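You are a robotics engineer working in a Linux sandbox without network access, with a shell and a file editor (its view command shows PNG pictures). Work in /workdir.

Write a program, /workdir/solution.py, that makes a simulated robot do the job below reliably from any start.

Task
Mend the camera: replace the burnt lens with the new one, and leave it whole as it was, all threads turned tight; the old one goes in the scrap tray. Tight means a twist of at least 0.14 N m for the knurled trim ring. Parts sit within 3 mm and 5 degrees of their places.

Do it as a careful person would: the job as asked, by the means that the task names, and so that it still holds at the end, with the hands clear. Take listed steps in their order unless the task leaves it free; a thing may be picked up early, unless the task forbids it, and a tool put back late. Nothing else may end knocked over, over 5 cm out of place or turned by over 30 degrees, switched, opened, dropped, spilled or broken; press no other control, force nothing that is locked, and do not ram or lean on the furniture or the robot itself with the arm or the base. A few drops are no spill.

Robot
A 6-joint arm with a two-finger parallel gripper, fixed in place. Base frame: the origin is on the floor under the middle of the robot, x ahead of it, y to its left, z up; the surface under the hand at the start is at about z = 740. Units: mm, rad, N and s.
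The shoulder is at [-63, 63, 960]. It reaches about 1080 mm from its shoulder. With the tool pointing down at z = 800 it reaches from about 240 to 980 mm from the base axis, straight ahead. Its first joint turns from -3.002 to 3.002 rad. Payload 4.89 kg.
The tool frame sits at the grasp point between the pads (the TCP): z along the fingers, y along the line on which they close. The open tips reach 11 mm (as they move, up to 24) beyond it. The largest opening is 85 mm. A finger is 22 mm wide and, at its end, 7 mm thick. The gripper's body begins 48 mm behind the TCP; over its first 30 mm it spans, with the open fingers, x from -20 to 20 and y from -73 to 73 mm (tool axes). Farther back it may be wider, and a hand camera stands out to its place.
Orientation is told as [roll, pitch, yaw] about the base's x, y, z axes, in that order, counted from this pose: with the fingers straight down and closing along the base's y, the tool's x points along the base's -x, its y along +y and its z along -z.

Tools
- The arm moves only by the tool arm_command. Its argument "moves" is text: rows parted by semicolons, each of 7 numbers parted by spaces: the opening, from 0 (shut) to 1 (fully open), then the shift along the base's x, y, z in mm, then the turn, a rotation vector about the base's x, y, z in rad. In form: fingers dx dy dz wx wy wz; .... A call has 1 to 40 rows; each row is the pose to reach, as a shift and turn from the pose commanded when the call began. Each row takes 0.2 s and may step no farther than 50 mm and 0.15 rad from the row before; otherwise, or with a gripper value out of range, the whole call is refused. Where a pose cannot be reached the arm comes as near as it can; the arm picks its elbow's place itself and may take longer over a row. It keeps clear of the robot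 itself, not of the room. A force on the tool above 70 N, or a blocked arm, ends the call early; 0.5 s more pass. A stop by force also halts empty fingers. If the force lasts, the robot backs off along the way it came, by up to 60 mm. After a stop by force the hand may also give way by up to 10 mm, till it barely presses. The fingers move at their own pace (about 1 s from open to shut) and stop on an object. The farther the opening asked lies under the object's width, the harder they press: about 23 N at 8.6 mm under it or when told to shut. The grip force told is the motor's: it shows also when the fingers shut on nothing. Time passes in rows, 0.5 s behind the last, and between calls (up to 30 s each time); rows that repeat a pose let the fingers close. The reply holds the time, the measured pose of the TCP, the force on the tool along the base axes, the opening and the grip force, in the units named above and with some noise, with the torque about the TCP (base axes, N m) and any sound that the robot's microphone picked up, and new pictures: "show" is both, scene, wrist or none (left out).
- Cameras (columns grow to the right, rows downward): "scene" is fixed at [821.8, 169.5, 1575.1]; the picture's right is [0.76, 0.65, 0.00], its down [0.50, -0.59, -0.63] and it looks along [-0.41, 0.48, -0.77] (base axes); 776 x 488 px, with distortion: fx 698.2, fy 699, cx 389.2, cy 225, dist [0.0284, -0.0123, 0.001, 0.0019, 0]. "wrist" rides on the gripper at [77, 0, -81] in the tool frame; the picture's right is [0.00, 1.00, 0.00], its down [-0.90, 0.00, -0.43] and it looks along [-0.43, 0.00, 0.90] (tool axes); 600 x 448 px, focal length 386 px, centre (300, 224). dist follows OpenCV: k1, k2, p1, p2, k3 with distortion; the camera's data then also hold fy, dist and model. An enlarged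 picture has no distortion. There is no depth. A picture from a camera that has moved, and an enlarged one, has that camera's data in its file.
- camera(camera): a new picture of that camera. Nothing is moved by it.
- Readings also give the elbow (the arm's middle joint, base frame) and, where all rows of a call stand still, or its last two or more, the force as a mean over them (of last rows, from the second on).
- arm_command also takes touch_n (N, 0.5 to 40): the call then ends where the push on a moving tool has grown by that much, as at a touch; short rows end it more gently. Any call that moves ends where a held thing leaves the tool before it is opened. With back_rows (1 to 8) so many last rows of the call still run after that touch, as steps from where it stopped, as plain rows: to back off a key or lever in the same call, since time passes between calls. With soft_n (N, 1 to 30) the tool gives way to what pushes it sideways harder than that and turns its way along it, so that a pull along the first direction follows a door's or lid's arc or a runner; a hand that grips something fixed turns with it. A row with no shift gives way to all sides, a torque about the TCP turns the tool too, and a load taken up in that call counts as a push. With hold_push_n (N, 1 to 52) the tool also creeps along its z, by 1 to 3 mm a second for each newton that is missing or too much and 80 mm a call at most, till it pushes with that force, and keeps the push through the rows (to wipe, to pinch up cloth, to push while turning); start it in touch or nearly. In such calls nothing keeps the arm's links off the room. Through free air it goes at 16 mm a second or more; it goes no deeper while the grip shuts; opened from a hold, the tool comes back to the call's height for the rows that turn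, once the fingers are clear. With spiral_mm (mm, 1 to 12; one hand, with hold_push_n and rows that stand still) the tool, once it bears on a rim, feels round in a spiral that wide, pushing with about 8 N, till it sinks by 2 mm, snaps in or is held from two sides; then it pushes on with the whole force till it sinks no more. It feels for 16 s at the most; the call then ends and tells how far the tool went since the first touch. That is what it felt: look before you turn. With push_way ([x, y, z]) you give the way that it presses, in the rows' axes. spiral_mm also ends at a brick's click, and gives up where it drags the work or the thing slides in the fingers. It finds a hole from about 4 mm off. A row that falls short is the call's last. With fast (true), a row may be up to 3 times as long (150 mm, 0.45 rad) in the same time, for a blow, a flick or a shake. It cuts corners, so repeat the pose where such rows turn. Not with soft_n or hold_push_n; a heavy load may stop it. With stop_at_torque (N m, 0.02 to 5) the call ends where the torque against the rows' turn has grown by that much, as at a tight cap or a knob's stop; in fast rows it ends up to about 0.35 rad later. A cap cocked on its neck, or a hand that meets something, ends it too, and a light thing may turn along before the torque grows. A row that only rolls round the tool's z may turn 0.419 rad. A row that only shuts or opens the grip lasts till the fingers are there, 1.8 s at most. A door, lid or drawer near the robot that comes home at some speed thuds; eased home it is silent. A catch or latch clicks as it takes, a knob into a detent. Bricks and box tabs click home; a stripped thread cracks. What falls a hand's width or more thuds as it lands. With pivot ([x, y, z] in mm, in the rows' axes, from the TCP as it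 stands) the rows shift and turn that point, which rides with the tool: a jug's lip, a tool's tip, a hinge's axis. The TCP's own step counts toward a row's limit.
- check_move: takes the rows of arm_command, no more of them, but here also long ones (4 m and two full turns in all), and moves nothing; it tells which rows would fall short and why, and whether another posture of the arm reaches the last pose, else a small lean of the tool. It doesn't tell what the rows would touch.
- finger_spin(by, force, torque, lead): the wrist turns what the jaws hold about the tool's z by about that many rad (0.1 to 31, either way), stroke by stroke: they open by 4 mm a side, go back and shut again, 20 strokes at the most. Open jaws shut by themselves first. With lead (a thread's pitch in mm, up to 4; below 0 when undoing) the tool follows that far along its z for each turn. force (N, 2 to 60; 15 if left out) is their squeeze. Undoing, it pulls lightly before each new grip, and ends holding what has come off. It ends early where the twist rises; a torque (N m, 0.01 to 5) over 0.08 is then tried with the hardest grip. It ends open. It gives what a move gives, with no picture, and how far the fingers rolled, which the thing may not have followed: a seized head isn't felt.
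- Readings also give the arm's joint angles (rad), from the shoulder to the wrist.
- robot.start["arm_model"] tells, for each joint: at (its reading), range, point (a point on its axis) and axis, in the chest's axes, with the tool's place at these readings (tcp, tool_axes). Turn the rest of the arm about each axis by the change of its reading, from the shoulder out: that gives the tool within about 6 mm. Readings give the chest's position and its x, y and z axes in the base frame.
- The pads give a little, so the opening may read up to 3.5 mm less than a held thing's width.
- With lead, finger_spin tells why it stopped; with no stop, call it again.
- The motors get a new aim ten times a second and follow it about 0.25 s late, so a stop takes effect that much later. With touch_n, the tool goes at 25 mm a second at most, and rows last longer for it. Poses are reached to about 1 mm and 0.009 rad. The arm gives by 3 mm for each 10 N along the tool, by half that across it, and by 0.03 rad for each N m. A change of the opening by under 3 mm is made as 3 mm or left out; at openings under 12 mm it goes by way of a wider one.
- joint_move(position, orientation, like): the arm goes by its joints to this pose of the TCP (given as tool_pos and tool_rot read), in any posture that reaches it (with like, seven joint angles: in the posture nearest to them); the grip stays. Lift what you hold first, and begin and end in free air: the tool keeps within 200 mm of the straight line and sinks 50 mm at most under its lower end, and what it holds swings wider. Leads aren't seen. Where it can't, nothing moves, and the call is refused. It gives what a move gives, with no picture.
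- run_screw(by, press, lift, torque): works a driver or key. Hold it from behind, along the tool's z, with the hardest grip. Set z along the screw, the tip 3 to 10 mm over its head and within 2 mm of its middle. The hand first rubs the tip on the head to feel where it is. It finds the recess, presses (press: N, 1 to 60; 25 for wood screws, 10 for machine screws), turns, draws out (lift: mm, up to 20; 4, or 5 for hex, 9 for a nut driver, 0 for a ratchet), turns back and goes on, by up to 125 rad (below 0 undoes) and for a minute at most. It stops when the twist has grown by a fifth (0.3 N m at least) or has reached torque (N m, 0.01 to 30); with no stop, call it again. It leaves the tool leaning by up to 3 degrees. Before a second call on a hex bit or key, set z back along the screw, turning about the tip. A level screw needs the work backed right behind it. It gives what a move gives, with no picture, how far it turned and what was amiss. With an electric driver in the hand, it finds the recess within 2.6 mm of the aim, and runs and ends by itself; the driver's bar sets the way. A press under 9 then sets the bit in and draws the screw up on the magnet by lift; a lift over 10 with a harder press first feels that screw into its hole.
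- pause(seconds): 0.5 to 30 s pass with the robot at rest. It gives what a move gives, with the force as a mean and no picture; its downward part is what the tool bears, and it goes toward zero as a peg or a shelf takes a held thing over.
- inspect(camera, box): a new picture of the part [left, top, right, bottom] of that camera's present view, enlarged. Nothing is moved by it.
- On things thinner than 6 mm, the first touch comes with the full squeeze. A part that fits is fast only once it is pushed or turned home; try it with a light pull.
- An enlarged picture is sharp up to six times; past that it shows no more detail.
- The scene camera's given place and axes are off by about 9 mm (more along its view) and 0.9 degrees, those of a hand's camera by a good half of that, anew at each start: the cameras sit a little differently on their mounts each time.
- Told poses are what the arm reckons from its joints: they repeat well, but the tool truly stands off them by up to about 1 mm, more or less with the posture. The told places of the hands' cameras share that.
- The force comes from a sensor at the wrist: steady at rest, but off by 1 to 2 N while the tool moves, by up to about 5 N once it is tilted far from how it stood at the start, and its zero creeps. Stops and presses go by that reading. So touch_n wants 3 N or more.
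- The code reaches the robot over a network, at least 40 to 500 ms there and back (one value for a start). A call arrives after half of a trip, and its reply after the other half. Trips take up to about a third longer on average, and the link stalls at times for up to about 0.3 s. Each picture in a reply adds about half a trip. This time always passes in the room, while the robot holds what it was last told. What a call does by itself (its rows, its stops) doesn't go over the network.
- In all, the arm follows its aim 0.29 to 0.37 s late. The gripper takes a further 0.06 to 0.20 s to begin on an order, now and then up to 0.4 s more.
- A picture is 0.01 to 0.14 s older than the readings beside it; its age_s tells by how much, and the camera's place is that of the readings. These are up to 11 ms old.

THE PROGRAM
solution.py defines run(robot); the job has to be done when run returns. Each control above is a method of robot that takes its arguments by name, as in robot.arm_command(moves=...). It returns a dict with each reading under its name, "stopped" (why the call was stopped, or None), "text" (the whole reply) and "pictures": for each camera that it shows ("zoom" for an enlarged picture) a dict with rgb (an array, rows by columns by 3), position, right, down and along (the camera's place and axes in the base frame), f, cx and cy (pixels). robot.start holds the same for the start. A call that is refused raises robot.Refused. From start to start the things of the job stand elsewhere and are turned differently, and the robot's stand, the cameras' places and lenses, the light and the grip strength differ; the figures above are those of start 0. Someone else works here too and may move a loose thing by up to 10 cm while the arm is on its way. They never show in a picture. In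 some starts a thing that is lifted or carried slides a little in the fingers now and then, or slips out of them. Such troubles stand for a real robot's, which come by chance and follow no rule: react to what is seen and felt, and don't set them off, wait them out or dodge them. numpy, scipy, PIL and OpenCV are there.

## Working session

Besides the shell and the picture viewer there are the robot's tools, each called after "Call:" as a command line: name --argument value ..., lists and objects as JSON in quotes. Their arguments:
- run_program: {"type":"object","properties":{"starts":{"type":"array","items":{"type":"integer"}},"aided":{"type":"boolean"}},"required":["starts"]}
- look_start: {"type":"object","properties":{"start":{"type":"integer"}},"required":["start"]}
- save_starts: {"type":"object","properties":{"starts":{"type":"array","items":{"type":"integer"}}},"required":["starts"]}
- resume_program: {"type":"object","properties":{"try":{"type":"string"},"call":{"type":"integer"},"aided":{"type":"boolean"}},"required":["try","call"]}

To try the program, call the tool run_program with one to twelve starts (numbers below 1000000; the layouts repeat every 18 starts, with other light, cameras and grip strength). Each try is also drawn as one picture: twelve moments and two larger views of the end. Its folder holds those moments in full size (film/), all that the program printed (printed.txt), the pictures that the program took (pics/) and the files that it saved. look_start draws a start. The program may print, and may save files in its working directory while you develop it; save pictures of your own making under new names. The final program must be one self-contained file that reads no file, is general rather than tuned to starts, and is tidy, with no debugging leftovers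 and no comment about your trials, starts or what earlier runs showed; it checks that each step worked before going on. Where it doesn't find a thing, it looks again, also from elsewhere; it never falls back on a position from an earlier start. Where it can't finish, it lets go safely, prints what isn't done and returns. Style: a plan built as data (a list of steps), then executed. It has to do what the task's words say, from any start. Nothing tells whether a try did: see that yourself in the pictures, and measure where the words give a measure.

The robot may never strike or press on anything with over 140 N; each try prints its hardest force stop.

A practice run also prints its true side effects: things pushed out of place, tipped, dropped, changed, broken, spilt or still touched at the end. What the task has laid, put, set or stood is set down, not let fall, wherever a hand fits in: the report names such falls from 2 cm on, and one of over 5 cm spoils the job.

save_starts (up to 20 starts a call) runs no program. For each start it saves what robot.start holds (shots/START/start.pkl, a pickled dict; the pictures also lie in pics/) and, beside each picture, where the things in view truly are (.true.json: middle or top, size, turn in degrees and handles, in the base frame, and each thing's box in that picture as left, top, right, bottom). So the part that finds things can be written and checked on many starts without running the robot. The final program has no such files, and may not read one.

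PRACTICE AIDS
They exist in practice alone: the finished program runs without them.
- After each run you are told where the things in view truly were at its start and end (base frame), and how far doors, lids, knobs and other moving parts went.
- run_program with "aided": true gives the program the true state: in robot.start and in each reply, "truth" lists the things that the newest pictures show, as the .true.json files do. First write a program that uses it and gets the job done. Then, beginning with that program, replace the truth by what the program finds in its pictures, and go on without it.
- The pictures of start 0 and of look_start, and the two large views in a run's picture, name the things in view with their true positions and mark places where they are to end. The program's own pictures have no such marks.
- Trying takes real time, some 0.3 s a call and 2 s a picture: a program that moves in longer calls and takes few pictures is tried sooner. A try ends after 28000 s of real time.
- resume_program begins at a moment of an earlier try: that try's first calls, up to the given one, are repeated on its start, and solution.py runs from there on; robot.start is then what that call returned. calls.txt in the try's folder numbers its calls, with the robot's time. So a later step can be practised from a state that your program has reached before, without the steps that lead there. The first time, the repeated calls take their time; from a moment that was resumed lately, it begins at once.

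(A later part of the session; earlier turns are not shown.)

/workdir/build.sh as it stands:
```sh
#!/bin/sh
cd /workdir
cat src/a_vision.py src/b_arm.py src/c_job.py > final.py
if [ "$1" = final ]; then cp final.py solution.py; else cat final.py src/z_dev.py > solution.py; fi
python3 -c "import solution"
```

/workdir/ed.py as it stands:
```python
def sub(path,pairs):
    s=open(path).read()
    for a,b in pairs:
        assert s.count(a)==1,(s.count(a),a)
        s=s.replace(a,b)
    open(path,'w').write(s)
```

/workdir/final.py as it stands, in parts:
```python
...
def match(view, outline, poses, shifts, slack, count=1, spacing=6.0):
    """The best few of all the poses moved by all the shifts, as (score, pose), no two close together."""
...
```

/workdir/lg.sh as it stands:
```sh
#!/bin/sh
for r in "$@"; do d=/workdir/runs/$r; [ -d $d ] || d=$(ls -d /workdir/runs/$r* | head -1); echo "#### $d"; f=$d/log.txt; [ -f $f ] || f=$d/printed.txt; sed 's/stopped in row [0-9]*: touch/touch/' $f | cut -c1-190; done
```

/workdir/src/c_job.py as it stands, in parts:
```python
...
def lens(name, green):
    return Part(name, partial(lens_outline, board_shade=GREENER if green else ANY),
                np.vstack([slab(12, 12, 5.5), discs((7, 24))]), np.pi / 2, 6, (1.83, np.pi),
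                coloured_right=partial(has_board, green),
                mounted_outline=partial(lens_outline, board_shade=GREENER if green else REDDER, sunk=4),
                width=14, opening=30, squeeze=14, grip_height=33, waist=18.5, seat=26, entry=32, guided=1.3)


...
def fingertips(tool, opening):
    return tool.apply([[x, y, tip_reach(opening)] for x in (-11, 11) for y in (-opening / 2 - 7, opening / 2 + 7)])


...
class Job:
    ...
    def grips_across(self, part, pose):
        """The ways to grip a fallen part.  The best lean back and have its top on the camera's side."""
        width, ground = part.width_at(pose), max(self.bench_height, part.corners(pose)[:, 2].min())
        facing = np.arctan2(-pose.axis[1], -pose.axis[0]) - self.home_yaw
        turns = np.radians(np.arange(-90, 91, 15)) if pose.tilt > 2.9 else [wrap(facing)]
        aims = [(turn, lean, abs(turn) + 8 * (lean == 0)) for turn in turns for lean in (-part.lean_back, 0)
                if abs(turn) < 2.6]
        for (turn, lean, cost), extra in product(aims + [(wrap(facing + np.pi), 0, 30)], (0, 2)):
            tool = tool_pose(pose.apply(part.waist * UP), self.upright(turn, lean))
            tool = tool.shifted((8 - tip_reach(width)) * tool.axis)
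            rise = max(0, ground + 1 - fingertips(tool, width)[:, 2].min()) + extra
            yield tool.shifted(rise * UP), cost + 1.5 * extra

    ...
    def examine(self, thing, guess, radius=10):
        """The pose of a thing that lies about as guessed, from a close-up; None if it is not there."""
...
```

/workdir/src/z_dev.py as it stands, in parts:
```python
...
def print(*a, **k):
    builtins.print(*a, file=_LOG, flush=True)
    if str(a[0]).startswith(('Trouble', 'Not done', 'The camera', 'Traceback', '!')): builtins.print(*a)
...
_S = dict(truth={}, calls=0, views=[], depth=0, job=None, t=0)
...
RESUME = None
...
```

Call:
run_program --starts '[60,61,62,63,64,65]' --aided true

```text
start 60: the program ran to its end; ended at 697 s after 367 calls; force stops 0; side effects: none; picture: runs/038_start60/film.png
truly, at the start (base frame, mm): new lens middle [487.0, 571.0, 752.0], turned -121.0 degrees; lamp ring middle [560.0, 660.0, 776.0], turned 0.0 degrees; clear dome middle [560.0, 660.0, 792.0], turned 0.0 degrees; knurled trim ring middle [560.0, 660.0, 774.0], turned 0.0 degrees; burnt lens middle [560.0, 660.0, 778.0], turned 0.0 degrees; wdc scrap top [390.0, 710.0, 744.0], turned 0.0 degrees; keypad case middle [30.0, 650.0, 750.0], turned 0.0 degrees; keypad board middle [210.0, 590.0, 764.0], turned 0.0 degrees; switch plate middle [210.0, 670.0, 756.0], turned 0.0 degrees; plate holder middle [210.0, 670.0, 747.0], turned 0.0 degrees; volume knob middle [210.0, 745.0, 753.0], turned 0.0 degrees; leaflet middle [30.0, 949.0, 873.0], turned 0.0 degrees; scrap tray middle [390.0, 710.0, 753.0], turned 0.0 degrees
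truly, at the end (base frame, mm): new lens middle [560.0, 660.0, 778.0], turned 180.0 degrees; lamp ring middle [560.0, 660.0, 776.0], turned 0.0 degrees; clear dome middle [560.0, 660.0, 792.0], turned -3.0 degrees; knurled trim ring middle [560.0, 660.0, 774.0], turned -2.0 degrees; burnt lens middle [390.0, 709.0, 756.0], turned 0.0 degrees; wdc scrap top [390.0, 710.0, 744.0], turned 0.0 degrees; scrap tray middle [390.0, 710.0, 753.0], turned 0.0 degrees; keypad board middle [210.0, 590.0, 764.0], turned 0.0 degrees; switch plate middle [210.0, 670.0, 756.0], turned 0.0 degrees; plate holder middle [210.0, 670.0, 747.0], turned 0.0 degrees; camera parts holder middle [745.0, 680.0, 743.0], turned 0.0 degrees; volume knob middle [210.0, 745.0, 753.0], turned 0.0 degrees; leaflet middle [672.0, 922.0, 873.0], turned 2.0 degrees
! DROP burnt lens at [-157.   66.   49.] call 119
Trouble: the part has slipped out of the fingers
! searched burnt lens 122 -> 128 <499.4 701.3 753.1 y-1 t105.4>  TRUE [490.0, 701.0] foot 735.0 yaw 180.0 tilt 106
Trouble: the part has slipped out of the fingers
! searched burnt lens 145 -> 153 <504.1 705.0 753.8 y4 t107.7>  TRUE [494.0, 704.0] foot 735.0 yaw -175.0 tilt 107
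! DROP new lens at [-73. -88.  49.] call 235
Trouble: the part has slipped out of the fingers
! searched new lens 238 -> 243 <465.9 583.9 739.7 y54 t0.0>  TRUE [467.0, 583.0] foot 740.0 yaw -126.0 tilt 0
The camera is mended.

start 61: the program ran to its end; ended at 627 s after 337 calls; force stops 0; side effects: none; picture: runs/038_start61/film.png
truly, at the start (base frame, mm): new lens middle [500.0, 754.0, 752.0], turned 169.0 degrees; lamp ring middle [510.0, 660.0, 776.0], turned 0.0 degrees; clear dome middle [510.0, 660.0, 792.0], turned 0.0 degrees; knurled trim ring middle [510.0, 660.0, 774.0], turned 0.0 degrees; burnt lens middle [510.0, 660.0, 778.0], turned 0.0 degrees; wdc scrap top [340.0, 710.0, 744.0], turned 0.0 degrees
truly, at the end (base frame, mm): new lens middle [511.0, 659.0, 778.0], turned 180.0 degrees; lamp ring middle [510.0, 660.0, 776.0], turned 0.0 degrees; clear dome middle [511.0, 660.0, 792.0], turned 0.0 degrees; knurled trim ring middle [510.0, 660.0, 774.0], turned 143.0 degrees; burnt lens middle [339.0, 709.0, 756.0], turned 0.0 degrees; wdc scrap top [340.0, 710.0, 744.0], turned 0.0 degrees; scrap tray middle [340.0, 710.0, 753.0], turned 0.0 degrees; switch plate middle [160.0, 670.0, 756.0], turned 0.0 degrees; plate holder middle [160.0, 670.0, 747.0], turned 0.0 degrees; camera parts holder middle [695.0, 680.0, 743.0], turned 0.0 degrees; volume knob middle [160.0, 745.0, 753.0], turned 0.0 degrees; leaflet middle [553.0, 914.0, 873.0], turned 0.0 degrees
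! DROP trim ring at [ 0. -0. 83.] call 56
Trouble: the part has slipped out of the fingers
! searched trim ring 59 -> 63 <510.4 658.5 769.9 y141 t0.1>  TRUE [510.0, 660.0] foot 770.0 yaw 136.0 tilt 0
! DROP lamp ring at [-169.  -74.   15.] call 213
Trouble: the part has slipped out of the fingers
! searched lamp ring 216 -> 222 <341.6 584.0 739.9 y1 t0.0>  TRUE [341.0, 585.0] foot 740.0 yaw 1.0 tilt 0
The camera is mended.

start 62: the program ran to its end; ended at 657 s after 318 calls; force stops 0; side effects: none; picture: runs/038_start62/film.png
truly, at the start (base frame, mm): new lens middle [493.0, 746.0, 752.0], turned -95.0 degrees; lamp ring middle [610.0, 660.0, 776.0], turned 0.0 degrees; clear dome middle [610.0, 660.0, 792.0], turned 0.0 degrees; knurled trim ring middle [610.0, 660.0, 774.0], turned 0.0 degrees; burnt lens middle [610.0, 660.0, 778.0], turned 0.0 degrees; wdc scrap top [463.0, 513.0, 744.0], turned 170.0 degrees; keypad board middle [260.0, 590.0, 764.0], turned 0.0 degrees; switch plate middle [260.0, 670.0, 756.0], turned 0.0 degrees; plate holder middle [260.0, 670.0, 747.0], turned 0.0 degrees; scrap tray middle [463.0, 513.0, 753.0], turned 170.0 degrees; keypad case middle [80.0, 650.0, 750.0], turned 0.0 degrees; volume knob middle [260.0, 745.0, 753.0], turned 0.0 degrees
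truly, at the end (base frame, mm): new lens middle [610.0, 660.0, 778.0], turned -90.0 degrees; lamp ring middle [610.0, 660.0, 776.0], turned 0.0 degrees; clear dome middle [611.0, 660.0, 792.0], turned 9.0 degrees; knurled trim ring middle [610.0, 660.0, 774.0], turned -1.0 degrees; burnt lens middle [462.0, 512.0, 756.0], turned 0.0 degrees; wdc scrap top [463.0, 513.0, 744.0], turned 170.0 degrees; scrap tray middle [463.0, 513.0, 753.0], turned 170.0 degrees; keypad board middle [260.0, 590.0, 764.0], turned 0.0 degrees; switch plate middle [260.0, 670.0, 756.0], turned 0.0 degrees; plate holder middle [260.0, 670.0, 747.0], turned 0.0 degrees; volume knob middle [260.0, 745.0, 753.0], turned 0.0 degrees; camera parts holder middle [795.0, 680.0, 743.0], turned 0.0 degrees; leaflet middle [600.0, 933.0, 873.0], turned 1.0 degrees
! DROP dome at [-0. -1. 59.] call 77
Trouble: the part has slipped out of the fingers
! searched dome 80 -> 84 <612.0 661.5 771.2 y-0 t0.0>  TRUE [611.0, 661.0] foot 772.0 yaw 8.0 tilt 0
! DROP trim ring at [   7. -126.   57.] call 266
Trouble: the part has slipped out of the fingers
! searched trim ring 269 -> 274 <616.7 536.9 739.5 y-4 t0.0>  TRUE [616.0, 537.0] foot 740.0 yaw -9.0 tilt 0
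The camera is mended.

start 63: the program ran to its end; ended at 632 s after 307 calls; force stops 0; side effects: none; picture: runs/038_start63/film.png
truly, at the start (base frame, mm): new lens middle [597.0, 494.0, 752.0], turned 146.0 degrees; lamp ring middle [610.0, 660.0, 776.0], turned 0.0 degrees; clear dome middle [610.0, 660.0, 792.0], turned 0.0 degrees; knurled trim ring middle [610.0, 660.0, 774.0], turned 0.0 degrees; burnt lens middle [610.0, 660.0, 778.0], turned 0.0 degrees; wdc scrap top [435.0, 580.0, 744.0], turned 71.0 degrees
truly, at the end (base frame, mm): new lens middle [610.0, 660.0, 778.0], turned 90.0 degrees; lamp ring middle [611.0, 660.0, 776.0], turned 0.0 degrees; clear dome middle [610.0, 660.0, 792.0], turned 9.0 degrees; knurled trim ring middle [610.0, 660.0, 774.0], turned -2.0 degrees; burnt lens middle [434.0, 579.0, 756.0], turned 0.0 degrees; wdc scrap top [435.0, 580.0, 744.0], turned 71.0 degrees; scrap tray middle [435.0, 580.0, 753.0], turned 71.0 degrees; keypad board middle [260.0, 590.0, 764.0], turned 0.0 degrees; switch plate middle [260.0, 670.0, 756.0], turned 0.0 degrees; plate holder middle [260.0, 670.0, 747.0], turned 0.0 degrees; volume knob middle [260.0, 745.0, 753.0], turned 0.0 degrees; camera parts holder middle [795.0, 680.0, 743.0], turned 0.0 degrees; leaflet middle [717.0, 927.0, 873.0], turned 0.0 degrees
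! DROP dome at [-0. -0. 46.] call 76
Trouble: test drop
Trouble: the part has slipped out of the fingers
! searched dome 85 -> 91 <696.4 493.8 740.0 y-0 t0.0>  TRUE [696.0, 494.0] foot 740.0 yaw 9.0 tilt 0
! DROP dome at [  84. -165.    7.] call 233
Trouble: test drop
Trouble: the part has slipped out of the fingers
The camera is mended.

start 64: the program ran to its end; ended at 749 s after 331 calls; force stops 0; side effects: none; picture: runs/038_start64/film.png
truly, at the start (base frame, mm): new lens middle [564.0, 591.0, 752.0], turned 56.0 degrees; lamp ring middle [610.0, 660.0, 776.0], turned 0.0 degrees; clear dome middle [610.0, 660.0, 792.0], turned 0.0 degrees; knurled trim ring middle [610.0, 660.0, 774.0], turned 0.0 degrees; burnt lens middle [610.0, 660.0, 778.0], turned 0.0 degrees; wdc scrap top [444.0, 588.0, 744.0], turned -91.0 degrees; keypad board middle [260.0, 590.0, 764.0], turned 0.0 degrees; scrap tray middle [444.0, 588.0, 753.0], turned -91.0 degrees
truly, at the end (base frame, mm): new lens middle [610.0, 660.0, 778.0], turned 0.0 degrees; lamp ring middle [611.0, 660.0, 776.0], turned 0.0 degrees; clear dome middle [610.0, 660.0, 792.0], turned 0.0 degrees; knurled trim ring middle [610.0, 660.0, 774.0], turned 17.0 degrees; burnt lens middle [443.0, 587.0, 756.0], turned 0.0 degrees; wdc scrap top [444.0, 588.0, 744.0], turned -91.0 degrees; scrap tray middle [444.0, 588.0, 753.0], turned -91.0 degrees; keypad board middle [260.0, 590.0, 764.0], turned 0.0 degrees; switch plate middle [260.0, 670.0, 756.0], turned 0.0 degrees; plate holder middle [260.0, 670.0, 747.0], turned 0.0 degrees; volume knob middle [260.0, 745.0, 753.0], turned 0.0 degrees; camera parts holder middle [795.0, 680.0, 743.0], turned 0.0 degrees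; leaflet middle [656.0, 925.0, 873.0], turned 1.0 degrees
! DROP trim ring at [  36. -127.   83.] call 57
Trouble: the part has slipped out of the fingers
! searched trim ring 60 -> 65 <619.0 555.4 740.1 y4 t0.0>  TRUE [619.0, 556.0] foot 740.0 yaw 18.0 tilt 0
! DROP dome at [-130.   75.   59.] call 233
Trouble: the part has slipped out of the fingers
! searched dome 236 -> 244 <466.0 728.5 739.7 y15 t0.0>  TRUE [466.0, 728.0] foot 740.0 yaw 15.0 tilt 0
The camera is mended.

start 65: the program ran to its end; ended at 656 s after 344 calls; force stops 0; side effects: none; picture: runs/038_start65/film.png
truly, at the start (base frame, mm): new lens middle [404.0, 533.0, 752.0], turned -22.0 degrees; lamp ring middle [560.0, 660.0, 776.0], turned 0.0 degrees; clear dome middle [560.0, 660.0, 792.0], turned 0.0 degrees; knurled trim ring middle [560.0, 660.0, 774.0], turned 0.0 degrees; burnt lens middle [560.0, 660.0, 778.0], turned 0.0 degrees; wdc scrap top [390.0, 710.0, 744.0], turned 0.0 degrees
truly, at the end (base frame, mm): new lens middle [560.0, 660.0, 778.0], turned 0.0 degrees; lamp ring middle [560.0, 660.0, 776.0], turned 0.0 degrees; clear dome middle [560.0, 660.0, 792.0], turned -3.0 degrees; knurled trim ring middle [560.0, 660.0, 774.0], turned -1.0 degrees; burnt lens middle [390.0, 709.0, 756.0], turned 0.0 degrees; wdc scrap top [390.0, 710.0, 744.0], turned 0.0 degrees; scrap tray middle [390.0, 710.0, 753.0], turned 0.0 degrees; keypad board middle [210.0, 590.0, 764.0], turned 0.0 degrees; switch plate middle [210.0, 670.0, 756.0], turned 0.0 degrees; plate holder middle [210.0, 670.0, 747.0], turned 0.0 degrees; camera parts holder middle [745.0, 680.0, 743.0], turned 0.0 degrees; volume knob middle [210.0, 745.0, 753.0], turned 0.0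 degrees; leaflet middle [654.0, 917.0, 873.0], turned 0.0 degrees
! DROP lamp ring at [ -81. -102.   12.] call 182
Trouble: the part has slipped out of the fingers
! searched lamp ring 185 -> 191 <476.2 557.9 739.5 y2 t0.0>  TRUE [477.0, 558.0] foot 740.0 yaw 2.0 tilt 0
! DROP dome at [ -76. -186.   15.] call 236
Trouble: the part has slipped out of the fingers
! searched dome 239 -> 245 <469.7 484.4 739.3 y-0 t0.0>  TRUE [470.0, 485.0] foot 740.0 yaw -3.0 tilt 0
The camera is mended.
```

```bash
cd /workdir && ./lg.sh 038_start60 | awk '/put the burnt/{f=1} /measure the empty/{f=0} f' | cut -c1-200; ./lg.sh 038_start63 | awk '/lay the dome/{f=1} /lay the lamp/{f=0} /put the dome back/{f=1} /put the trim/{f=0} f' | cut -c1-200
```

```text
== put the burnt lens in the scrap tray @106 t=229 cpu=18
   check_mounted@110 burnt lens <559.8 660.5 765.7 y-1 t0.0> q [0.78, 0.77]  TRUE [560.0, 660.0] foot 766.0 yaw 0.0 tilt 0
   grip@115 burnt lens [0.04 0.32 32.67] pitch 0.1 roll -0.0 q [0.75, 0.74] gap 14.0 gf 35.6 <559.5 660.7 775.7 y-1 t0.1>  TRUE [560.0, 660.0] foot 776.0 yaw 0.0 tilt 0
! DROP burnt lens at [-157.   66.   49.] call 119
Trouble: the part has slipped out of the fingers
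   stock@119 burnt lens [402.6 726.  821. ] 0.0 28.1
   examine@127 burnt lens None q [0.2, 'F0.20', 0.28]  TRUE [490.0, 701.0] foot 735.0 yaw 180.0 tilt 106
   examine@128 burnt lens <499.4 701.3 753.1 y-1 t105.4> q [0.3, 'F0.66', 0.4]  TRUE [490.0, 701.0] foot 735.0 yaw 180.0 tilt 106
! searched burnt lens 122 -> 128 <499.4 701.3 753.1 y-1 t105.4>  TRUE [490.0, 701.0] foot 735.0 yaw 180.0 tilt 106
== put the burnt lens in the scrap tray @128 t=256 cpu=25
   examine@132 burnt lens <500.2 701.5 753.3 y-1 t105.2> q [0.36, 'F0.82']  TRUE [490.0, 701.0] foot 735.0 yaw 180.0 tilt 106
   stop@142 stopped in row 6: the held thing left the tool [475.5, 701.9, 783.0] [-0.2, -0.2, -0.1] 0.0
Trouble: the part has slipped out of the fingers
   stock@142 burnt lens [475.5 701.9 783. ] 0.0 29.4
   examine@151 burnt lens None q [0.17, 'F0.22', 0.27]  TRUE [494.0, 704.0] foot 735.0 yaw -175.0 tilt 107
   examine@152 burnt lens None q [0.28, 'F0.25', 0.31]  TRUE [494.0, 704.0] foot 735.0 yaw -175.0 tilt 107
   examine@153 burnt lens <504.1 705.0 753.8 y4 t107.7> q [0.28, 'F0.70', 0.35]  TRUE [494.0, 704.0] foot 735.0 yaw -175.0 tilt 107
! searched burnt lens 145 -> 153 <504.1 705.0 753.8 y4 t107.7>  TRUE [494.0, 704.0] foot 735.0 yaw -175.0 tilt 107
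== put the burnt lens in the scrap tray @153 t=298 cpu=36
   examine@157 burnt lens <504.0 705.2 753.3 y5 t105.4> q [0.28, 'F0.82']  TRUE [494.0, 704.0] foot 735.0 yaw -175.0 tilt 107
   grip@165 burnt lens [-16.08 0.29 23.00] pitch 82.4 roll 0.0 q [0.68, 0.67] gap 14.0 gf 35.4 <503.5 705.2 768.2 y5 t105.4>  TRUE [494.0, 704.0] foot 750.0 yaw -177.0 tilt 107
   spot@169 [589.42, 396.45, 739.8]
   grip@170 burnt lens [-16.01 0.49 23.00] pitch 82.4 roll 0.0 q [0.56, 0.57] gap 14.0 gf 35.8 <599.4 408.7 800.3 y50 t82.3>  TRUE [593.0, 400.0] foot 787.0 yaw 59.0 tilt 83
   stop@180 touch [589.7, 396.6, 767.6] [0.6, 0.0, 0.6] 14.0
   release@180 burnt lens [  14.2 -263.2    4.9]
   note@182 out of reach, approached as far as the arm can: row 3 (row 3: joint 3 at its end (1 is at the shoulder); short by 9.0 mm and 0.0 rad)
   examine@188 burnt lens <570.1 397.2 739.9 y-1 t0.0> q [0.83]  TRUE [571.0, 397.0] foot 740.0 yaw -1.0 tilt 0
   grip@194 burnt lens [-0.25 0.28 32.34] pitch -0.4 roll 0.0 q [0.8, 0.8] gap 14.0 gf 36.5 <570.7 397.0 754.9 y-1 t0.1>  TRUE [571.0, 396.0] foot 755.0 yaw 0.0 tilt 0
   examine@198 scrap tray <389.0 709.9 740.5 y-0 t0.0> q [0.75]  TRUE [390.0, 710.0] foot 0 yaw 0.0 tilt None
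   grip@200 burnt lens [-0.58 0.38 32.34] pitch -0.4 roll 0.0 q [0.82, 0.82] gap 14.0 gf 35.9 <388.9 710.6 788.5 y-1 t0.4>  TRUE [389.0, 710.0] foot 789.0 yaw 0.0 tilt 0
   stop@203 touch [389.2, 708.6, 776.2] [-0.1, -0.4, 1.0] 14.0
   release@203 burnt lens [-170.1   48.9    4.1]
   examine@206 burnt lens <389.0 709.2 744.1 y-0 t0.5> q [0.46, 'F0.41', 0.9]  TRUE [390.0, 709.0] foot 744.0 yaw 0.0 tilt 0
   examine@211 scrap tray <388.9 709.9 740.6 y-0 t0.1> q [0.89]  TRUE [390.0, 710.0] foot 0 yaw 0.0 tilt None
   examine@212 burnt lens <388.6 709.1 744.5 y-0 t0.5> q [0.58, 'F0.46', 0.87]  TRUE [390.0, 709.0] foot 744.0 yaw 0.0 tilt 0
== lay the dome aside @63 t=171 cpu=16
   check_mounted@67 dome <610.6 659.5 772.0 y-0 t0.0> q [0.87, 0.87]  TRUE [610.0, 660.0] foot 772.0 yaw 0.0 tilt 0
   stop@76 stopped in row 2: the held thing left the tool [610.2, 659.2, 814.3] [0.6, 0.2, -0.8] 43.9
! DROP dome at [-0. -0. 46.] call 76
Trouble: test drop
   stock@76 dome [610.2 659.2 814.3] 43.9 2.9
== lay the dome aside @77 t=198 cpu=16
   grip@79 dome [3.62 -0.51 28.53] pitch 34.0 roll -0.4 q [0.08, 0.37] gap 43.9 gf 2.4 <608.1 656.2 785.8 y-0 t34.0>  TRUE [611.0, 661.0] foot 772.0 yaw 9.0 tilt 0
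   stop@82 stopped in row 11: the held thing left the tool [694.2, 494.5, 841.1] [0.2, 0.5, -0.5] 42.7
Trouble: the part has slipped out of the fingers
   stock@82 dome [694.2 494.5 841.1] 42.7 0.1
   examine@90 dome None q [0.04, 'F0.07', 0.08]  TRUE [696.0, 494.0] foot 740.0 yaw 9.0 tilt 0
   examine@91 dome <696.4 493.8 740.0 y-0 t0.0> q [0.74]  TRUE [696.0, 494.0] foot 740.0 yaw 9.0 tilt 0
! searched dome 85 -> 91 <696.4 493.8 740.0 y-0 t0.0>  TRUE [696.0, 494.0] foot 740.0 yaw 9.0 tilt 0
== lay the dome aside @91 t=211 cpu=22
   examine@95 dome <696.4 493.4 740.1 y-0 t0.0> q [0.76]  TRUE [696.0, 494.0] foot 740.0 yaw 9.0 tilt 0
   grip@101 dome [0.22 -0.57 28.24] pitch -0.0 roll 0.0 q [0.78, 0.76] gap 46.1 gf 7.8 <696.7 492.9 754.9 y-0 t0.2>  TRUE [696.0, 494.0] foot 755.0 yaw 9.0 tilt 0
   spot@105 [694.63, 494.52, 739.98]
   grip@106 dome [0.35 -0.30 28.24] pitch -0.0 roll 0.0 q [0.74, 0.73] gap 46.1 gf 7.9 <694.3 493.7 774.7 y-0 t0.2>  TRUE [694.0, 494.0] foot 775.0 yaw 9.0 tilt 0
   stop@109 touch [694.2, 495.3, 768.3] [0.2, 0.5, 0.5] 46.1
   release@109 dome [ 8.350e+01 -1.646e+02  1.000e-01]
   examine@112 dome <694.4 494.9 740.0 y-0 t0.0> q [0.75]  TRUE [694.0, 495.0] foot 740.0 yaw 9.0 tilt 0
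== put the dome back @220 t=427 cpu=33
   check_mounted@223 lamp ring <611.1 660.0 772.2 y-0 t0.0> q [0.7, 0.7]  TRUE [611.0, 660.0] foot 772.0 yaw 0.0 tilt 0
   examine@227 dome <694.3 494.8 739.9 y-0 t0.0> q [0.76]  TRUE [694.0, 495.0] foot 740.0 yaw 9.0 tilt 0
! DROP dome at [  84. -165.    7.] call 233
Trouble: test drop
   stock@233 dome [694.3 495.  775.2] 45.6 8.7
== put the dome back @234 t=451 cpu=34
Trouble: the part has slipped out of the fingers
   stock@235 dome [694.1 494.9 783.6] 46.1 0.2
== put the dome back @236 t=454 cpu=34
   grip@237 dome [-0.21 -0.47 34.95] pitch 0.2 roll 0.1 q [0.09, 0.82] gap 45.6 gf 9.3 <694.6 494.7 748.6 y-0 t0.1>  TRUE [694.0, 495.0] foot 748.0 yaw 9.0 tilt 0
   grip@240 dome [0.45 -0.73 34.95] pitch 0.2 roll 0.1 q [0.53, 0.49] gap 45.6 gf 8.9 <609.9 659.1 799.3 y-0 t0.1>  TRUE [610.0, 660.0] foot 799.0 yaw 9.0 tilt 0
   lined@242 True ahead 0.15 side 0.12 foot 44.5
   grip@243 dome [0.29 -0.43 34.95] pitch 0.2 roll 0.1 q [0.42, 0.4] gap 45.6 gf 8.9 <611.0 660.5 784.5 y-0 t0.1>  TRUE [611.0, 661.0] foot 784.0 yaw 9.0 tilt 0
   lined@250 True ahead 0.07 side -0.48 foot 44.7
   stop@259 touch [609.9, 660.1, 807.3] [0.0, 0.5, -0.6] 45.6
   release@259 dome [-0.8 -0.  32.4]
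   check_mounted@262 dome <610.2 659.9 772.0 y-0 t0.0> q [0.87, 0.87]  TRUE [610.0, 660.0] foot 772.0 yaw 9.0 tilt 0
```

```bash
cd /workdir && python3 - <<'EOF'
from ed import sub
sub('src/c_job.py',[
('''                width=14, opening=30, squeeze=14, grip_height=33, waist=18.5, seat=26, entry=32, guided=1.3)
''','''                width=14, opening=30, squeeze=14, grip_height=33, waist=18.5, lean_back=0.28,
                seat=26, entry=32, guided=1.3)
'''),
('''            rise = max(0, ground + 1 - fingertips(tool, width)[:, 2].min()) + extra
''','''            rise = max(0, ground + 0.3 - fingertips(tool, width)[:, 2].min()) + extra
'''),
])
EOF
./build.sh && echo ok
```

```text
ok
```

Call:
run_program --starts '[43,53]' --aided true

```text
start 43: the program ran to its end; ended at 604 s after 284 calls; force stops 0; side effects: none; picture: runs/039_start43/film.png
truly, at the start (base frame, mm): new lens middle [500.0, 754.0, 752.0], turned 169.0 degrees; lamp ring middle [510.0, 660.0, 776.0], turned 0.0 degrees; clear dome middle [510.0, 660.0, 792.0], turned 0.0 degrees; knurled trim ring middle [510.0, 660.0, 774.0], turned 0.0 degrees; burnt lens middle [510.0, 660.0, 778.0], turned 0.0 degrees; wdc scrap top [340.0, 710.0, 744.0], turned 0.0 degrees; keypad board middle [160.0, 590.0, 764.0], turned 0.0 degrees; keypad case middle [-20.0, 650.0, 750.0], turned 0.0 degrees; switch plate middle [160.0, 670.0, 756.0], turned 0.0 degrees; plate holder middle [160.0, 670.0, 747.0], turned 0.0 degrees; volume knob middle [160.0, 745.0, 753.0], turned 0.0 degrees; scrap tray middle [340.0, 710.0, 753.0], turned 0.0 degrees; leaflet middle [-20.0, 949.0, 873.0], turned 0.0 degrees
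truly, at the end (base frame, mm): new lens middle [510.0, 660.0, 778.0], turned 180.0 degrees; lamp ring middle [510.0, 660.0, 776.0], turned 1.0 degrees; clear dome middle [510.0, 660.0, 792.0], turned 0.0 degrees; knurled trim ring middle [510.0, 660.0, 774.0], turned 0.0 degrees; burnt lens middle [340.0, 709.0, 756.0], turned 0.0 degrees; wdc scrap top [340.0, 710.0, 744.0], turned 0.0 degrees; scrap tray middle [340.0, 710.0, 753.0], turned 0.0 degrees; keypad board middle [160.0, 590.0, 764.0], turned 0.0 degrees; switch plate middle [160.0, 670.0, 756.0], turned 0.0 degrees; plate holder middle [160.0, 670.0, 747.0], turned 0.0 degrees; camera parts holder middle [695.0, 680.0, 743.0], turned 0.0 degrees; volume knob middle [160.0, 745.0, 753.0], turned 0.0 degrees; leaflet middle [553.0, 914.0, 873.0], turned 0.0 degrees
The camera is mended.

start 53: the program ran to its end; ended at 582 s after 289 calls; force stops 0; side effects: none; picture: runs/039_start53/film.png
truly, at the start (base frame, mm): new lens middle [353.0, 602.0, 752.0], turned -106.0 degrees; lamp ring middle [510.0, 660.0, 776.0], turned 0.0 degrees; clear dome middle [510.0, 660.0, 792.0], turned 0.0 degrees; knurled trim ring middle [510.0, 660.0, 774.0], turned 0.0 degrees; burnt lens middle [510.0, 660.0, 778.0], turned 0.0 degrees; wdc scrap top [340.0, 710.0, 744.0], turned 0.0 degrees; keypad board middle [160.0, 590.0, 764.0], turned 0.0 degrees
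truly, at the end (base frame, mm): new lens middle [511.0, 660.0, 778.0], turned -90.0 degrees; lamp ring middle [510.0, 660.0, 776.0], turned 0.0 degrees; clear dome middle [511.0, 660.0, 792.0], turned -1.0 degrees; knurled trim ring middle [510.0, 660.0, 774.0], turned 0.0 degrees; burnt lens middle [340.0, 711.0, 756.0], turned 0.0 degrees; wdc scrap top [340.0, 710.0, 744.0], turned 0.0 degrees; scrap tray middle [340.0, 710.0, 753.0], turned 0.0 degrees; keypad board middle [160.0, 590.0, 764.0], turned 0.0 degrees; switch plate middle [160.0, 670.0, 756.0], turned 0.0 degrees; plate holder middle [160.0, 670.0, 747.0], turned 0.0 degrees; camera parts holder middle [695.0, 680.0, 743.0], turned 0.0 degrees; volume knob middle [160.0, 745.0, 753.0], turned 0.0 degrees; leaflet middle [531.0, 939.0, 873.0], turned -1.0 degrees
The camera is mended.
```

```bash
cd /workdir && cat rs.sh; ./lg.sh 034_start53 | awk '/put the burnt/{f=1} f' | head -14 | cut -c1-200; ls runs/034_start53/state*
```

```text
#!/bin/sh
# rs.sh RUN CALL [hookfile]: dev build that resumes from a saved state
cd /workdir; ./build.sh
python3 - "$@" <<'P'
import sys
b=open('runs/%s/state%03d.pkl'%(sys.argv[1],int(sys.argv[2])),'rb').read()
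s='\nRESUME = pickle.loads(%r)\n'%b
if len(sys.argv)>3: s+=open(sys.argv[3]).read()
open('solution.py','a').write(s)
P
python3 -c "import solution"
== put the burnt lens in the scrap tray @111 t=242 cpu=17
   check_mounted@115 burnt lens <509.8 661.1 766.1 y-1 t0.0> q [0.72, 0.7]  TRUE [510.0, 660.0] foot 766.0 yaw 0.0 tilt 0
   grip@123 burnt lens [0.71 -0.32 32.73] pitch -0.0 roll 0.1 q [0.83, 0.83] gap 13.9 <510.0 660.6 776.2 y-1 t0.0>  TRUE [510.0, 660.0] foot 776.0 yaw 0.0 tilt 0
   stop@126 stopped in row 7: the held thing left the tool [389.1, 678.0, 852.6] [-0.3, -0.3, -0.5] 0.0
Trouble: the part has slipped out of the fingers
   stock@126 burnt lens [389.1 678.  852.6] 0.0
   examine@134 burnt lens None q [0.92]  TRUE [441.0, 662.0] foot 739.0 yaw 71.0 tilt 106
   examine@135 burnt lens None q [0.24, 0.46]  TRUE [441.0, 662.0] foot 739.0 yaw 71.0 tilt 106
   examine@136 burnt lens None q [0.32, 0.38]  TRUE [441.0, 662.0] foot 739.0 yaw 71.0 tilt 106
   examine@140 burnt lens None q [0.88]  TRUE [441.0, 662.0] foot 739.0 yaw 71.0 tilt 106
   examine@141 burnt lens None q [0.44, 0.49]  TRUE [441.0, 662.0] foot 739.0 yaw 71.0 tilt 106
   examine@142 burnt lens None q [0.34, 0.41]  TRUE [441.0, 662.0] foot 739.0 yaw 71.0 tilt 106
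   examine@146 burnt lens None q [0.91]  TRUE [441.0, 662.0] foot 739.0 yaw 71.0 tilt 106
   examine@147 burnt lens None q [0.41, 0.53]  TRUE [441.0, 662.0] foot 739.0 yaw 71.0 tilt 106
runs/034_start53/state001.pkl
runs/034_start53/state006.pkl
runs/034_start53/state018.pkl
runs/034_start53/state033.pkl
runs/034_start53/state040.pkl
runs/034_start53/state055.pkl
runs/034_start53/state068.pkl
runs/034_start53/state091.pkl
runs/034_start53/state111.pkl
runs/034_start53/state126.pkl
runs/034_start53/state152.pkl
runs/034_start53/state153.pkl
runs/034_start53/state154.pkl
runs/034_start53/state155.pkl
runs/034_start53/state156.pkl
runs/034_start53/state157.pkl
runs/034_start53/state158.pkl
runs/034_start53/state159.pkl
runs/034_start53/state160.pkl
```

```bash
cd /workdir && cat > h_stock.py <<'EOF'

RESUME['reply'].setdefault('grip_force', 25.0)
def HOOK(job, steps):
    _S['step'] = RESUME['index']
    return [('stock', Job.take_stock)] + steps[:1]
EOF
./rs.sh 034_start53 126 h_stock.py; sed -n 124,128p runs/034_start53/calls.txt | cut -c1-150
```

```text
124 260.9 s check_move
125 262.1 s arm_command
126 264.1 s arm_command
127 265.2 s arm_command
128 266.4 s arm_command
```

Call:
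resume_program --try "034_start53" --call 126 --aided true

```text
start 53: the program ran to its end; ended at 486 s after 126 calls; force stops 0; side effects: none; picture: runs/040_start53/film.png
truly, at the start (base frame, mm): new lens middle [353.0, 602.0, 752.0], turned -106.0 degrees; lamp ring middle [510.0, 660.0, 776.0], turned 0.0 degrees; clear dome middle [510.0, 660.0, 792.0], turned 0.0 degrees; knurled trim ring middle [510.0, 660.0, 774.0], turned 0.0 degrees; burnt lens middle [510.0, 660.0, 778.0], turned 0.0 degrees; wdc scrap top [340.0, 710.0, 744.0], turned 0.0 degrees; keypad board middle [160.0, 590.0, 764.0], turned 0.0 degrees
truly, at the end (base frame, mm): new lens middle [353.0, 602.0, 752.0], turned -106.0 degrees; lamp ring middle [603.0, 504.0, 744.0], turned 0.0 degrees; clear dome middle [414.0, 531.0, 760.0], turned -1.0 degrees; knurled trim ring middle [515.0, 535.0, 747.0], turned -3.0 degrees; burnt lens middle [433.0, 668.0, 750.0], turned 81.0 degrees; wdc scrap top [340.0, 710.0, 744.0], turned 0.0 degrees; scrap tray middle [340.0, 710.0, 753.0], turned 0.0 degrees; keypad board middle [160.0, 590.0, 764.0], turned 0.0 degrees; switch plate middle [160.0, 670.0, 756.0], turned 0.0 degrees; plate holder middle [160.0, 670.0, 747.0], turned 0.0 degrees; camera parts holder middle [695.0, 680.0, 743.0], turned 0.0 degrees; volume knob middle [160.0, 745.0, 753.0], turned 0.0 degrees; leaflet middle [531.0, 939.0, 873.0], turned -1.0 degrees
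Trouble: the fingers have missed the burnt lens
Trouble: the fingers have missed the burnt lens
Trouble: the fingers have missed the burnt lens
Trouble: the fingers have met something on their way round the burnt lens
Trouble: the fingers have met something on their way round the burnt lens
Trouble: the fingers have met something on their way round the burnt lens
Not done: put the burnt lens in the scrap tray
```

```bash
cd /workdir && ./lg.sh 040_start53 | cut -c1-200 | head -60; ls runs/040_start53/v*.png | head -20
```

```text
#### /workdir/runs/040_start53
   stock@1 burnt lens [389.1 678.  852.6] 0.0 25.0
   examine@9 burnt lens <465.3 885.0 763.7 y-21 t31.8> q [0.31, 'F0.32', 0.57]  TRUE [441.0, 662.0] foot 739.0 yaw 71.0 tilt 106
== put the burnt lens in the scrap tray @9 t=272 cpu=7
   note@11 out of reach, approached as far as the arm can: row 3 (row 3: joint 3 at its end (1 is at the shoulder); short by 7.0 mm and 0.017 rad)
   note@12 out of reach, approached as far as the arm can: row 2 (row 2: joint 3 at its end (1 is at the shoulder); short by 7.0 mm and 0.0 rad)
   examine@13 burnt lens None q [0.15, 'F0.22', 0.18]  TRUE [441.0, 662.0] foot 739.0 yaw 71.0 tilt 106
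   MOVED cable pack [490.0, 1154.0, 988.0] -> [490.0, 1142.0, 1228.0] 0.0 0 call 16
   MOVED cable pack [490.0, 1142.0, 1228.0] -> [490.0, 1154.0, 988.0] 0.0 0 call 17
   MOVED cable pack [490.0, 1154.0, 988.0] -> [490.0, 1142.0, 1228.0] 0.0 0 call 17
   MOVED cable pack [490.0, 1142.0, 1228.0] -> [490.0, 1154.0, 988.0] 0.0 0 call 18
   MOVED cable pack [490.0, 1154.0, 988.0] -> [490.0, 1142.0, 1228.0] 0.0 0 call 18
   examine@18 burnt lens None q [0.38, 'F0.31', 0.41]  TRUE [441.0, 662.0] foot 739.0 yaw 71.0 tilt 106
   MOVED cable pack [490.0, 1142.0, 1228.0] -> [490.0, 1154.0, 988.0] 0.0 0 call 19
   MOVED cable pack [490.0, 1154.0, 988.0] -> [490.0, 1142.0, 1228.0] 0.0 0 call 19
   examine@19 burnt lens None q [0.35, 'F0.32', 0.43]  TRUE [441.0, 662.0] foot 739.0 yaw 71.0 tilt 106
   MOVED cable pack [490.0, 1142.0, 1228.0] -> [490.0, 1154.0, 988.0] 0.0 0 call 20
   MOVED cable pack [490.0, 1154.0, 988.0] -> [490.0, 1142.0, 1228.0] 0.0 0 call 20
   examine@20 burnt lens None q [0.34, 'F0.33', 0.41]  TRUE [441.0, 662.0] foot 739.0 yaw 71.0 tilt 106
   MOVED cable pack [490.0, 1142.0, 1228.0] -> [490.0, 1154.0, 988.0] 0.0 0 call 21
   MOVED cable pack [490.0, 1154.0, 988.0] -> [490.0, 1142.0, 1228.0] 0.0 0 call 21
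   MOVED cable pack [490.0, 1142.0, 1228.0] -> [490.0, 1154.0, 988.0] 0.0 0 call 22
   examine@24 burnt lens None q [0.22, 'F0.18', 0.4]  TRUE [441.0, 662.0] foot 739.0 yaw 71.0 tilt 106
   examine@25 burnt lens None q [0.3, 'F0.36', 0.43]  TRUE [441.0, 662.0] foot 739.0 yaw 71.0 tilt 106
   examine@26 burnt lens None q [0.34, 'F0.34', 0.48]  TRUE [441.0, 662.0] foot 739.0 yaw 71.0 tilt 106
   examine@27 burnt lens None q [0.4, 'F0.34', 0.45]  TRUE [441.0, 662.0] foot 739.0 yaw 71.0 tilt 106
   examine@28 burnt lens None q [0.29, 'F0.22', 0.18]  TRUE [441.0, 662.0] foot 739.0 yaw 71.0 tilt 106
   examine@29 burnt lens None q [0.21, 'F0.24', 0.29]  TRUE [441.0, 662.0] foot 739.0 yaw 71.0 tilt 106
   examine@30 burnt lens None q [0.25, 'F0.21', 0.31]  TRUE [441.0, 662.0] foot 739.0 yaw 71.0 tilt 106
   examine@34 burnt lens None q [0.27, 'F0.14', 0.34]  TRUE [441.0, 662.0] foot 739.0 yaw 71.0 tilt 106
   examine@35 burnt lens None q [0.11, 'F0.26', 0.51]  TRUE [441.0, 662.0] foot 739.0 yaw 71.0 tilt 106
   examine@36 burnt lens None q [0.31, 'F0.39', 0.38]  TRUE [441.0, 662.0] foot 739.0 yaw 71.0 tilt 106
   examine@37 burnt lens None q [0.29, 'F0.37', 0.45]  TRUE [441.0, 662.0] foot 739.0 yaw 71.0 tilt 106
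   examine@38 burnt lens None q [0.3, 'F0.33', 0.41]  TRUE [441.0, 662.0] foot 739.0 yaw 71.0 tilt 106
   examine@42 burnt lens None q [0.1, 'F0.07', 0.1]  TRUE [441.0, 662.0] foot 739.0 yaw 71.0 tilt 106
   examine@43 burnt lens None q [0.21, 'F0.10', 0.25]  TRUE [441.0, 662.0] foot 739.0 yaw 71.0 tilt 106
   examine@44 burnt lens None q [0.09, 'F0.10', 0.52]  TRUE [441.0, 662.0] foot 739.0 yaw 71.0 tilt 106
   examine@45 burnt lens None q [0.45, 'F0.32', 0.44]  TRUE [441.0, 662.0] foot 739.0 yaw 71.0 tilt 106
   examine@46 burnt lens None q [0.29, 'F0.30', 0.37]  TRUE [441.0, 662.0] foot 739.0 yaw 71.0 tilt 106
   examine@47 burnt lens <443.9 674.9 755.3 y-20 t106.8> q [0.37, 'F0.58', 0.53]  TRUE [441.0, 662.0] foot 739.0 yaw 71.0 tilt 106
   examine@51 burnt lens <444.3 672.5 757.7 y-20 t106.9> q [0.49, 'F0.52', 0.83]  TRUE [441.0, 662.0] foot 739.0 yaw 71.0 tilt 106
Trouble: the fingers have missed the burnt lens
   stock@59 None [437.7 651.3 772.3] 30.4 0.0
== put the burnt lens in the scrap tray @60 t=386 cpu=74
   examine@65 burnt lens <444.1 672.4 758.1 y-20 t107.2> q [0.32, 'F0.52', 0.83]  TRUE [441.0, 662.0] foot 739.0 yaw 71.0 tilt 106
Trouble: the fingers have missed the burnt lens
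   stock@72 None [435.7 652.1 772.2] 30.4 0.1
== put the burnt lens in the scrap tray @73 t=406 cpu=77
   examine@78 burnt lens <442.5 672.6 758.0 y-20 t107.5> q [0.36, 'F0.52', 0.83]  TRUE [440.0, 663.0] foot 739.0 yaw 71.0 tilt 107
Trouble: the fingers have missed the burnt lens
   stock@85 None [434.6 651.4 772.2] 30.0 0.0
== put the burnt lens in the scrap tray @86 t=428 cpu=79
   MOVED burnt lens [438.0, 664.0, 753.0] -> [433.0, 668.0, 750.0] 81.0 106 call 88
   examine@91 burnt lens <433.7 678.5 754.0 y-10 t107.3> q [0.34, 'F0.85']  TRUE [433.0, 668.0] foot 735.0 yaw 81.0 tilt 106
   examine@96 burnt lens <434.0 678.7 754.0 y-10 t107.4> q [0.3, 'F0.83']  TRUE [433.0, 668.0] foot 735.0 yaw 81.0 tilt 106
   stop@101 touch [430.3, 655.2, 775.4] [-0.6, -0.1, 1.7] 30.0
Trouble: the fingers have met something on their way round the burnt lens
   stock@101 None [430.3 655.2 775.4] 30.0 0.1
== put the burnt lens in the scrap tray @102 t=450 cpu=80
   examine@107 burnt lens <433.8 678.9 754.0 y-10 t107.4> q [0.28, 'F0.82']  TRUE [433.0, 668.0] foot 735.0 yaw 81.0 tilt 106
runs/040_start53/v008.png
runs/040_start53/v009.png
runs/040_start53/v013.png
runs/040_start53/v017.png
runs/040_start53/v018.png
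runs/040_start53/v019.png
runs/040_start53/v020.png
runs/040_start53/v023.png
runs/040_start53/v024.png
runs/040_start53/v025.png
runs/040_start53/v026.png
runs/040_start53/v027.png
runs/040_start53/v028.png
runs/040_start53/v029.png
runs/040_start53/v030.png
runs/040_start53/v033.png
runs/040_start53/v034.png
runs/040_start53/v035.png
runs/040_start53/v036.png
runs/040_start53/v037.png
```

```bash
cd /workdir && python3 -c "
import cv2,numpy as np
d='runs/040_start53/'
ims=[cv2.imread(d+f) for f in ['v008.png','v009.png','v051.png','v096.png']]
ims=[cv2.resize(i,(600,448)) for i in ims]
cv2.imwrite('m.png',np.vstack([np.hstack(ims[:2]),np.hstack(ims[2:])]))"
```

```text
(no output)
```

View /workdir/m.png

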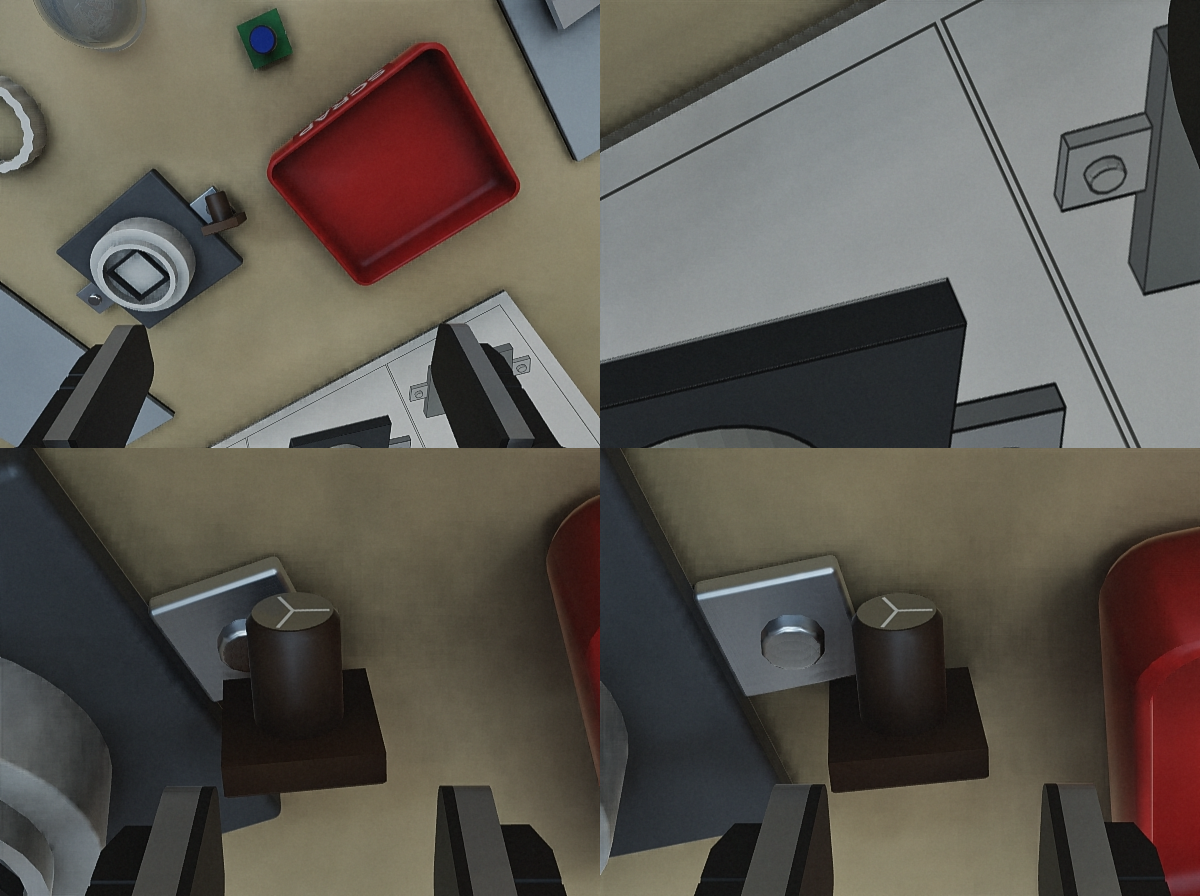

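```bash
cd /workdir && cat > t_q.py <<'EOF'
import re,glob,collections,numpy as np
Q=collections.defaultdict(list)
for f in glob.glob('runs/03[3-9]_*/log.txt'):
    for l in open(f):
        m=re.match(r'\s+examine@(\d+) ([a-z ]+) <(\S+) (\S+) (\S+) y(\S+) t(\S+)> q \[(.*?)\]',l)
        if m and float(m[7])<40:
            q=[float(x) for x in m[8].split(', ') if 'F' not in x]
            if q: Q[m[2]].append((max(q),f[5:18],m[1]))
for k,v in Q.items(): print(k,len(v),sorted(v)[:6])
EOF
python3 t_q.py
```

```text
scrap tray 187 [(0.5, '033_start41/l', '121'), (0.5, '037_start59/l', '149'), (0.52, '033_start41/l', '23'), (0.52, '037_start59/l', '23'), (0.56, '037_start59/l', '162'), (0.58, '033_start35/l', '118')]
new lens 116 [(0.71, '033_start30/l', '24'), (0.72, '035_start102/', '24'), (0.75, '033_start37/l', '24'), (0.75, '036_start55/l', '24'), (0.76, '034_start43/l', '24'), (0.76, '035_start108/', '24')]
trim ring 104 [(0.6, '034_start46/l', '76'), (0.6, '034_start46/l', '93'), (0.61, '034_start46/l', '303'), (0.61, '034_start46/l', '669'), (0.64, '034_start46/l', '72'), (0.87, '033_start36/l', '245')]
dome 113 [(0.45, '034_start46/l', '683'), (0.57, '036_start54/l', '372'), (0.64, '034_start47/l', '304'), (0.65, '034_start44/l', '253'), (0.65, '037_start59/l', '292'), (0.66, '033_start35/l', '85')]
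lamp ring 118 [(0.76, '033_start34/l', '188'), (0.79, '034_start50/l', '112'), (0.8, '033_start40/l', '180'), (0.8, '034_start51/l', '195'), (0.81, '037_start59/l', '237'), (0.82, '037_start56/l', '315')]
burnt lens 148 [(0.7, '035_start111/', '134'), (0.71, '034_start52/l', '166'), (0.73, '037_start56/l', '199'), (0.73, '038_start62/l', '159'), (0.74, '038_start64/l', '156'), (0.76, '038_start63/l', '159')]
```

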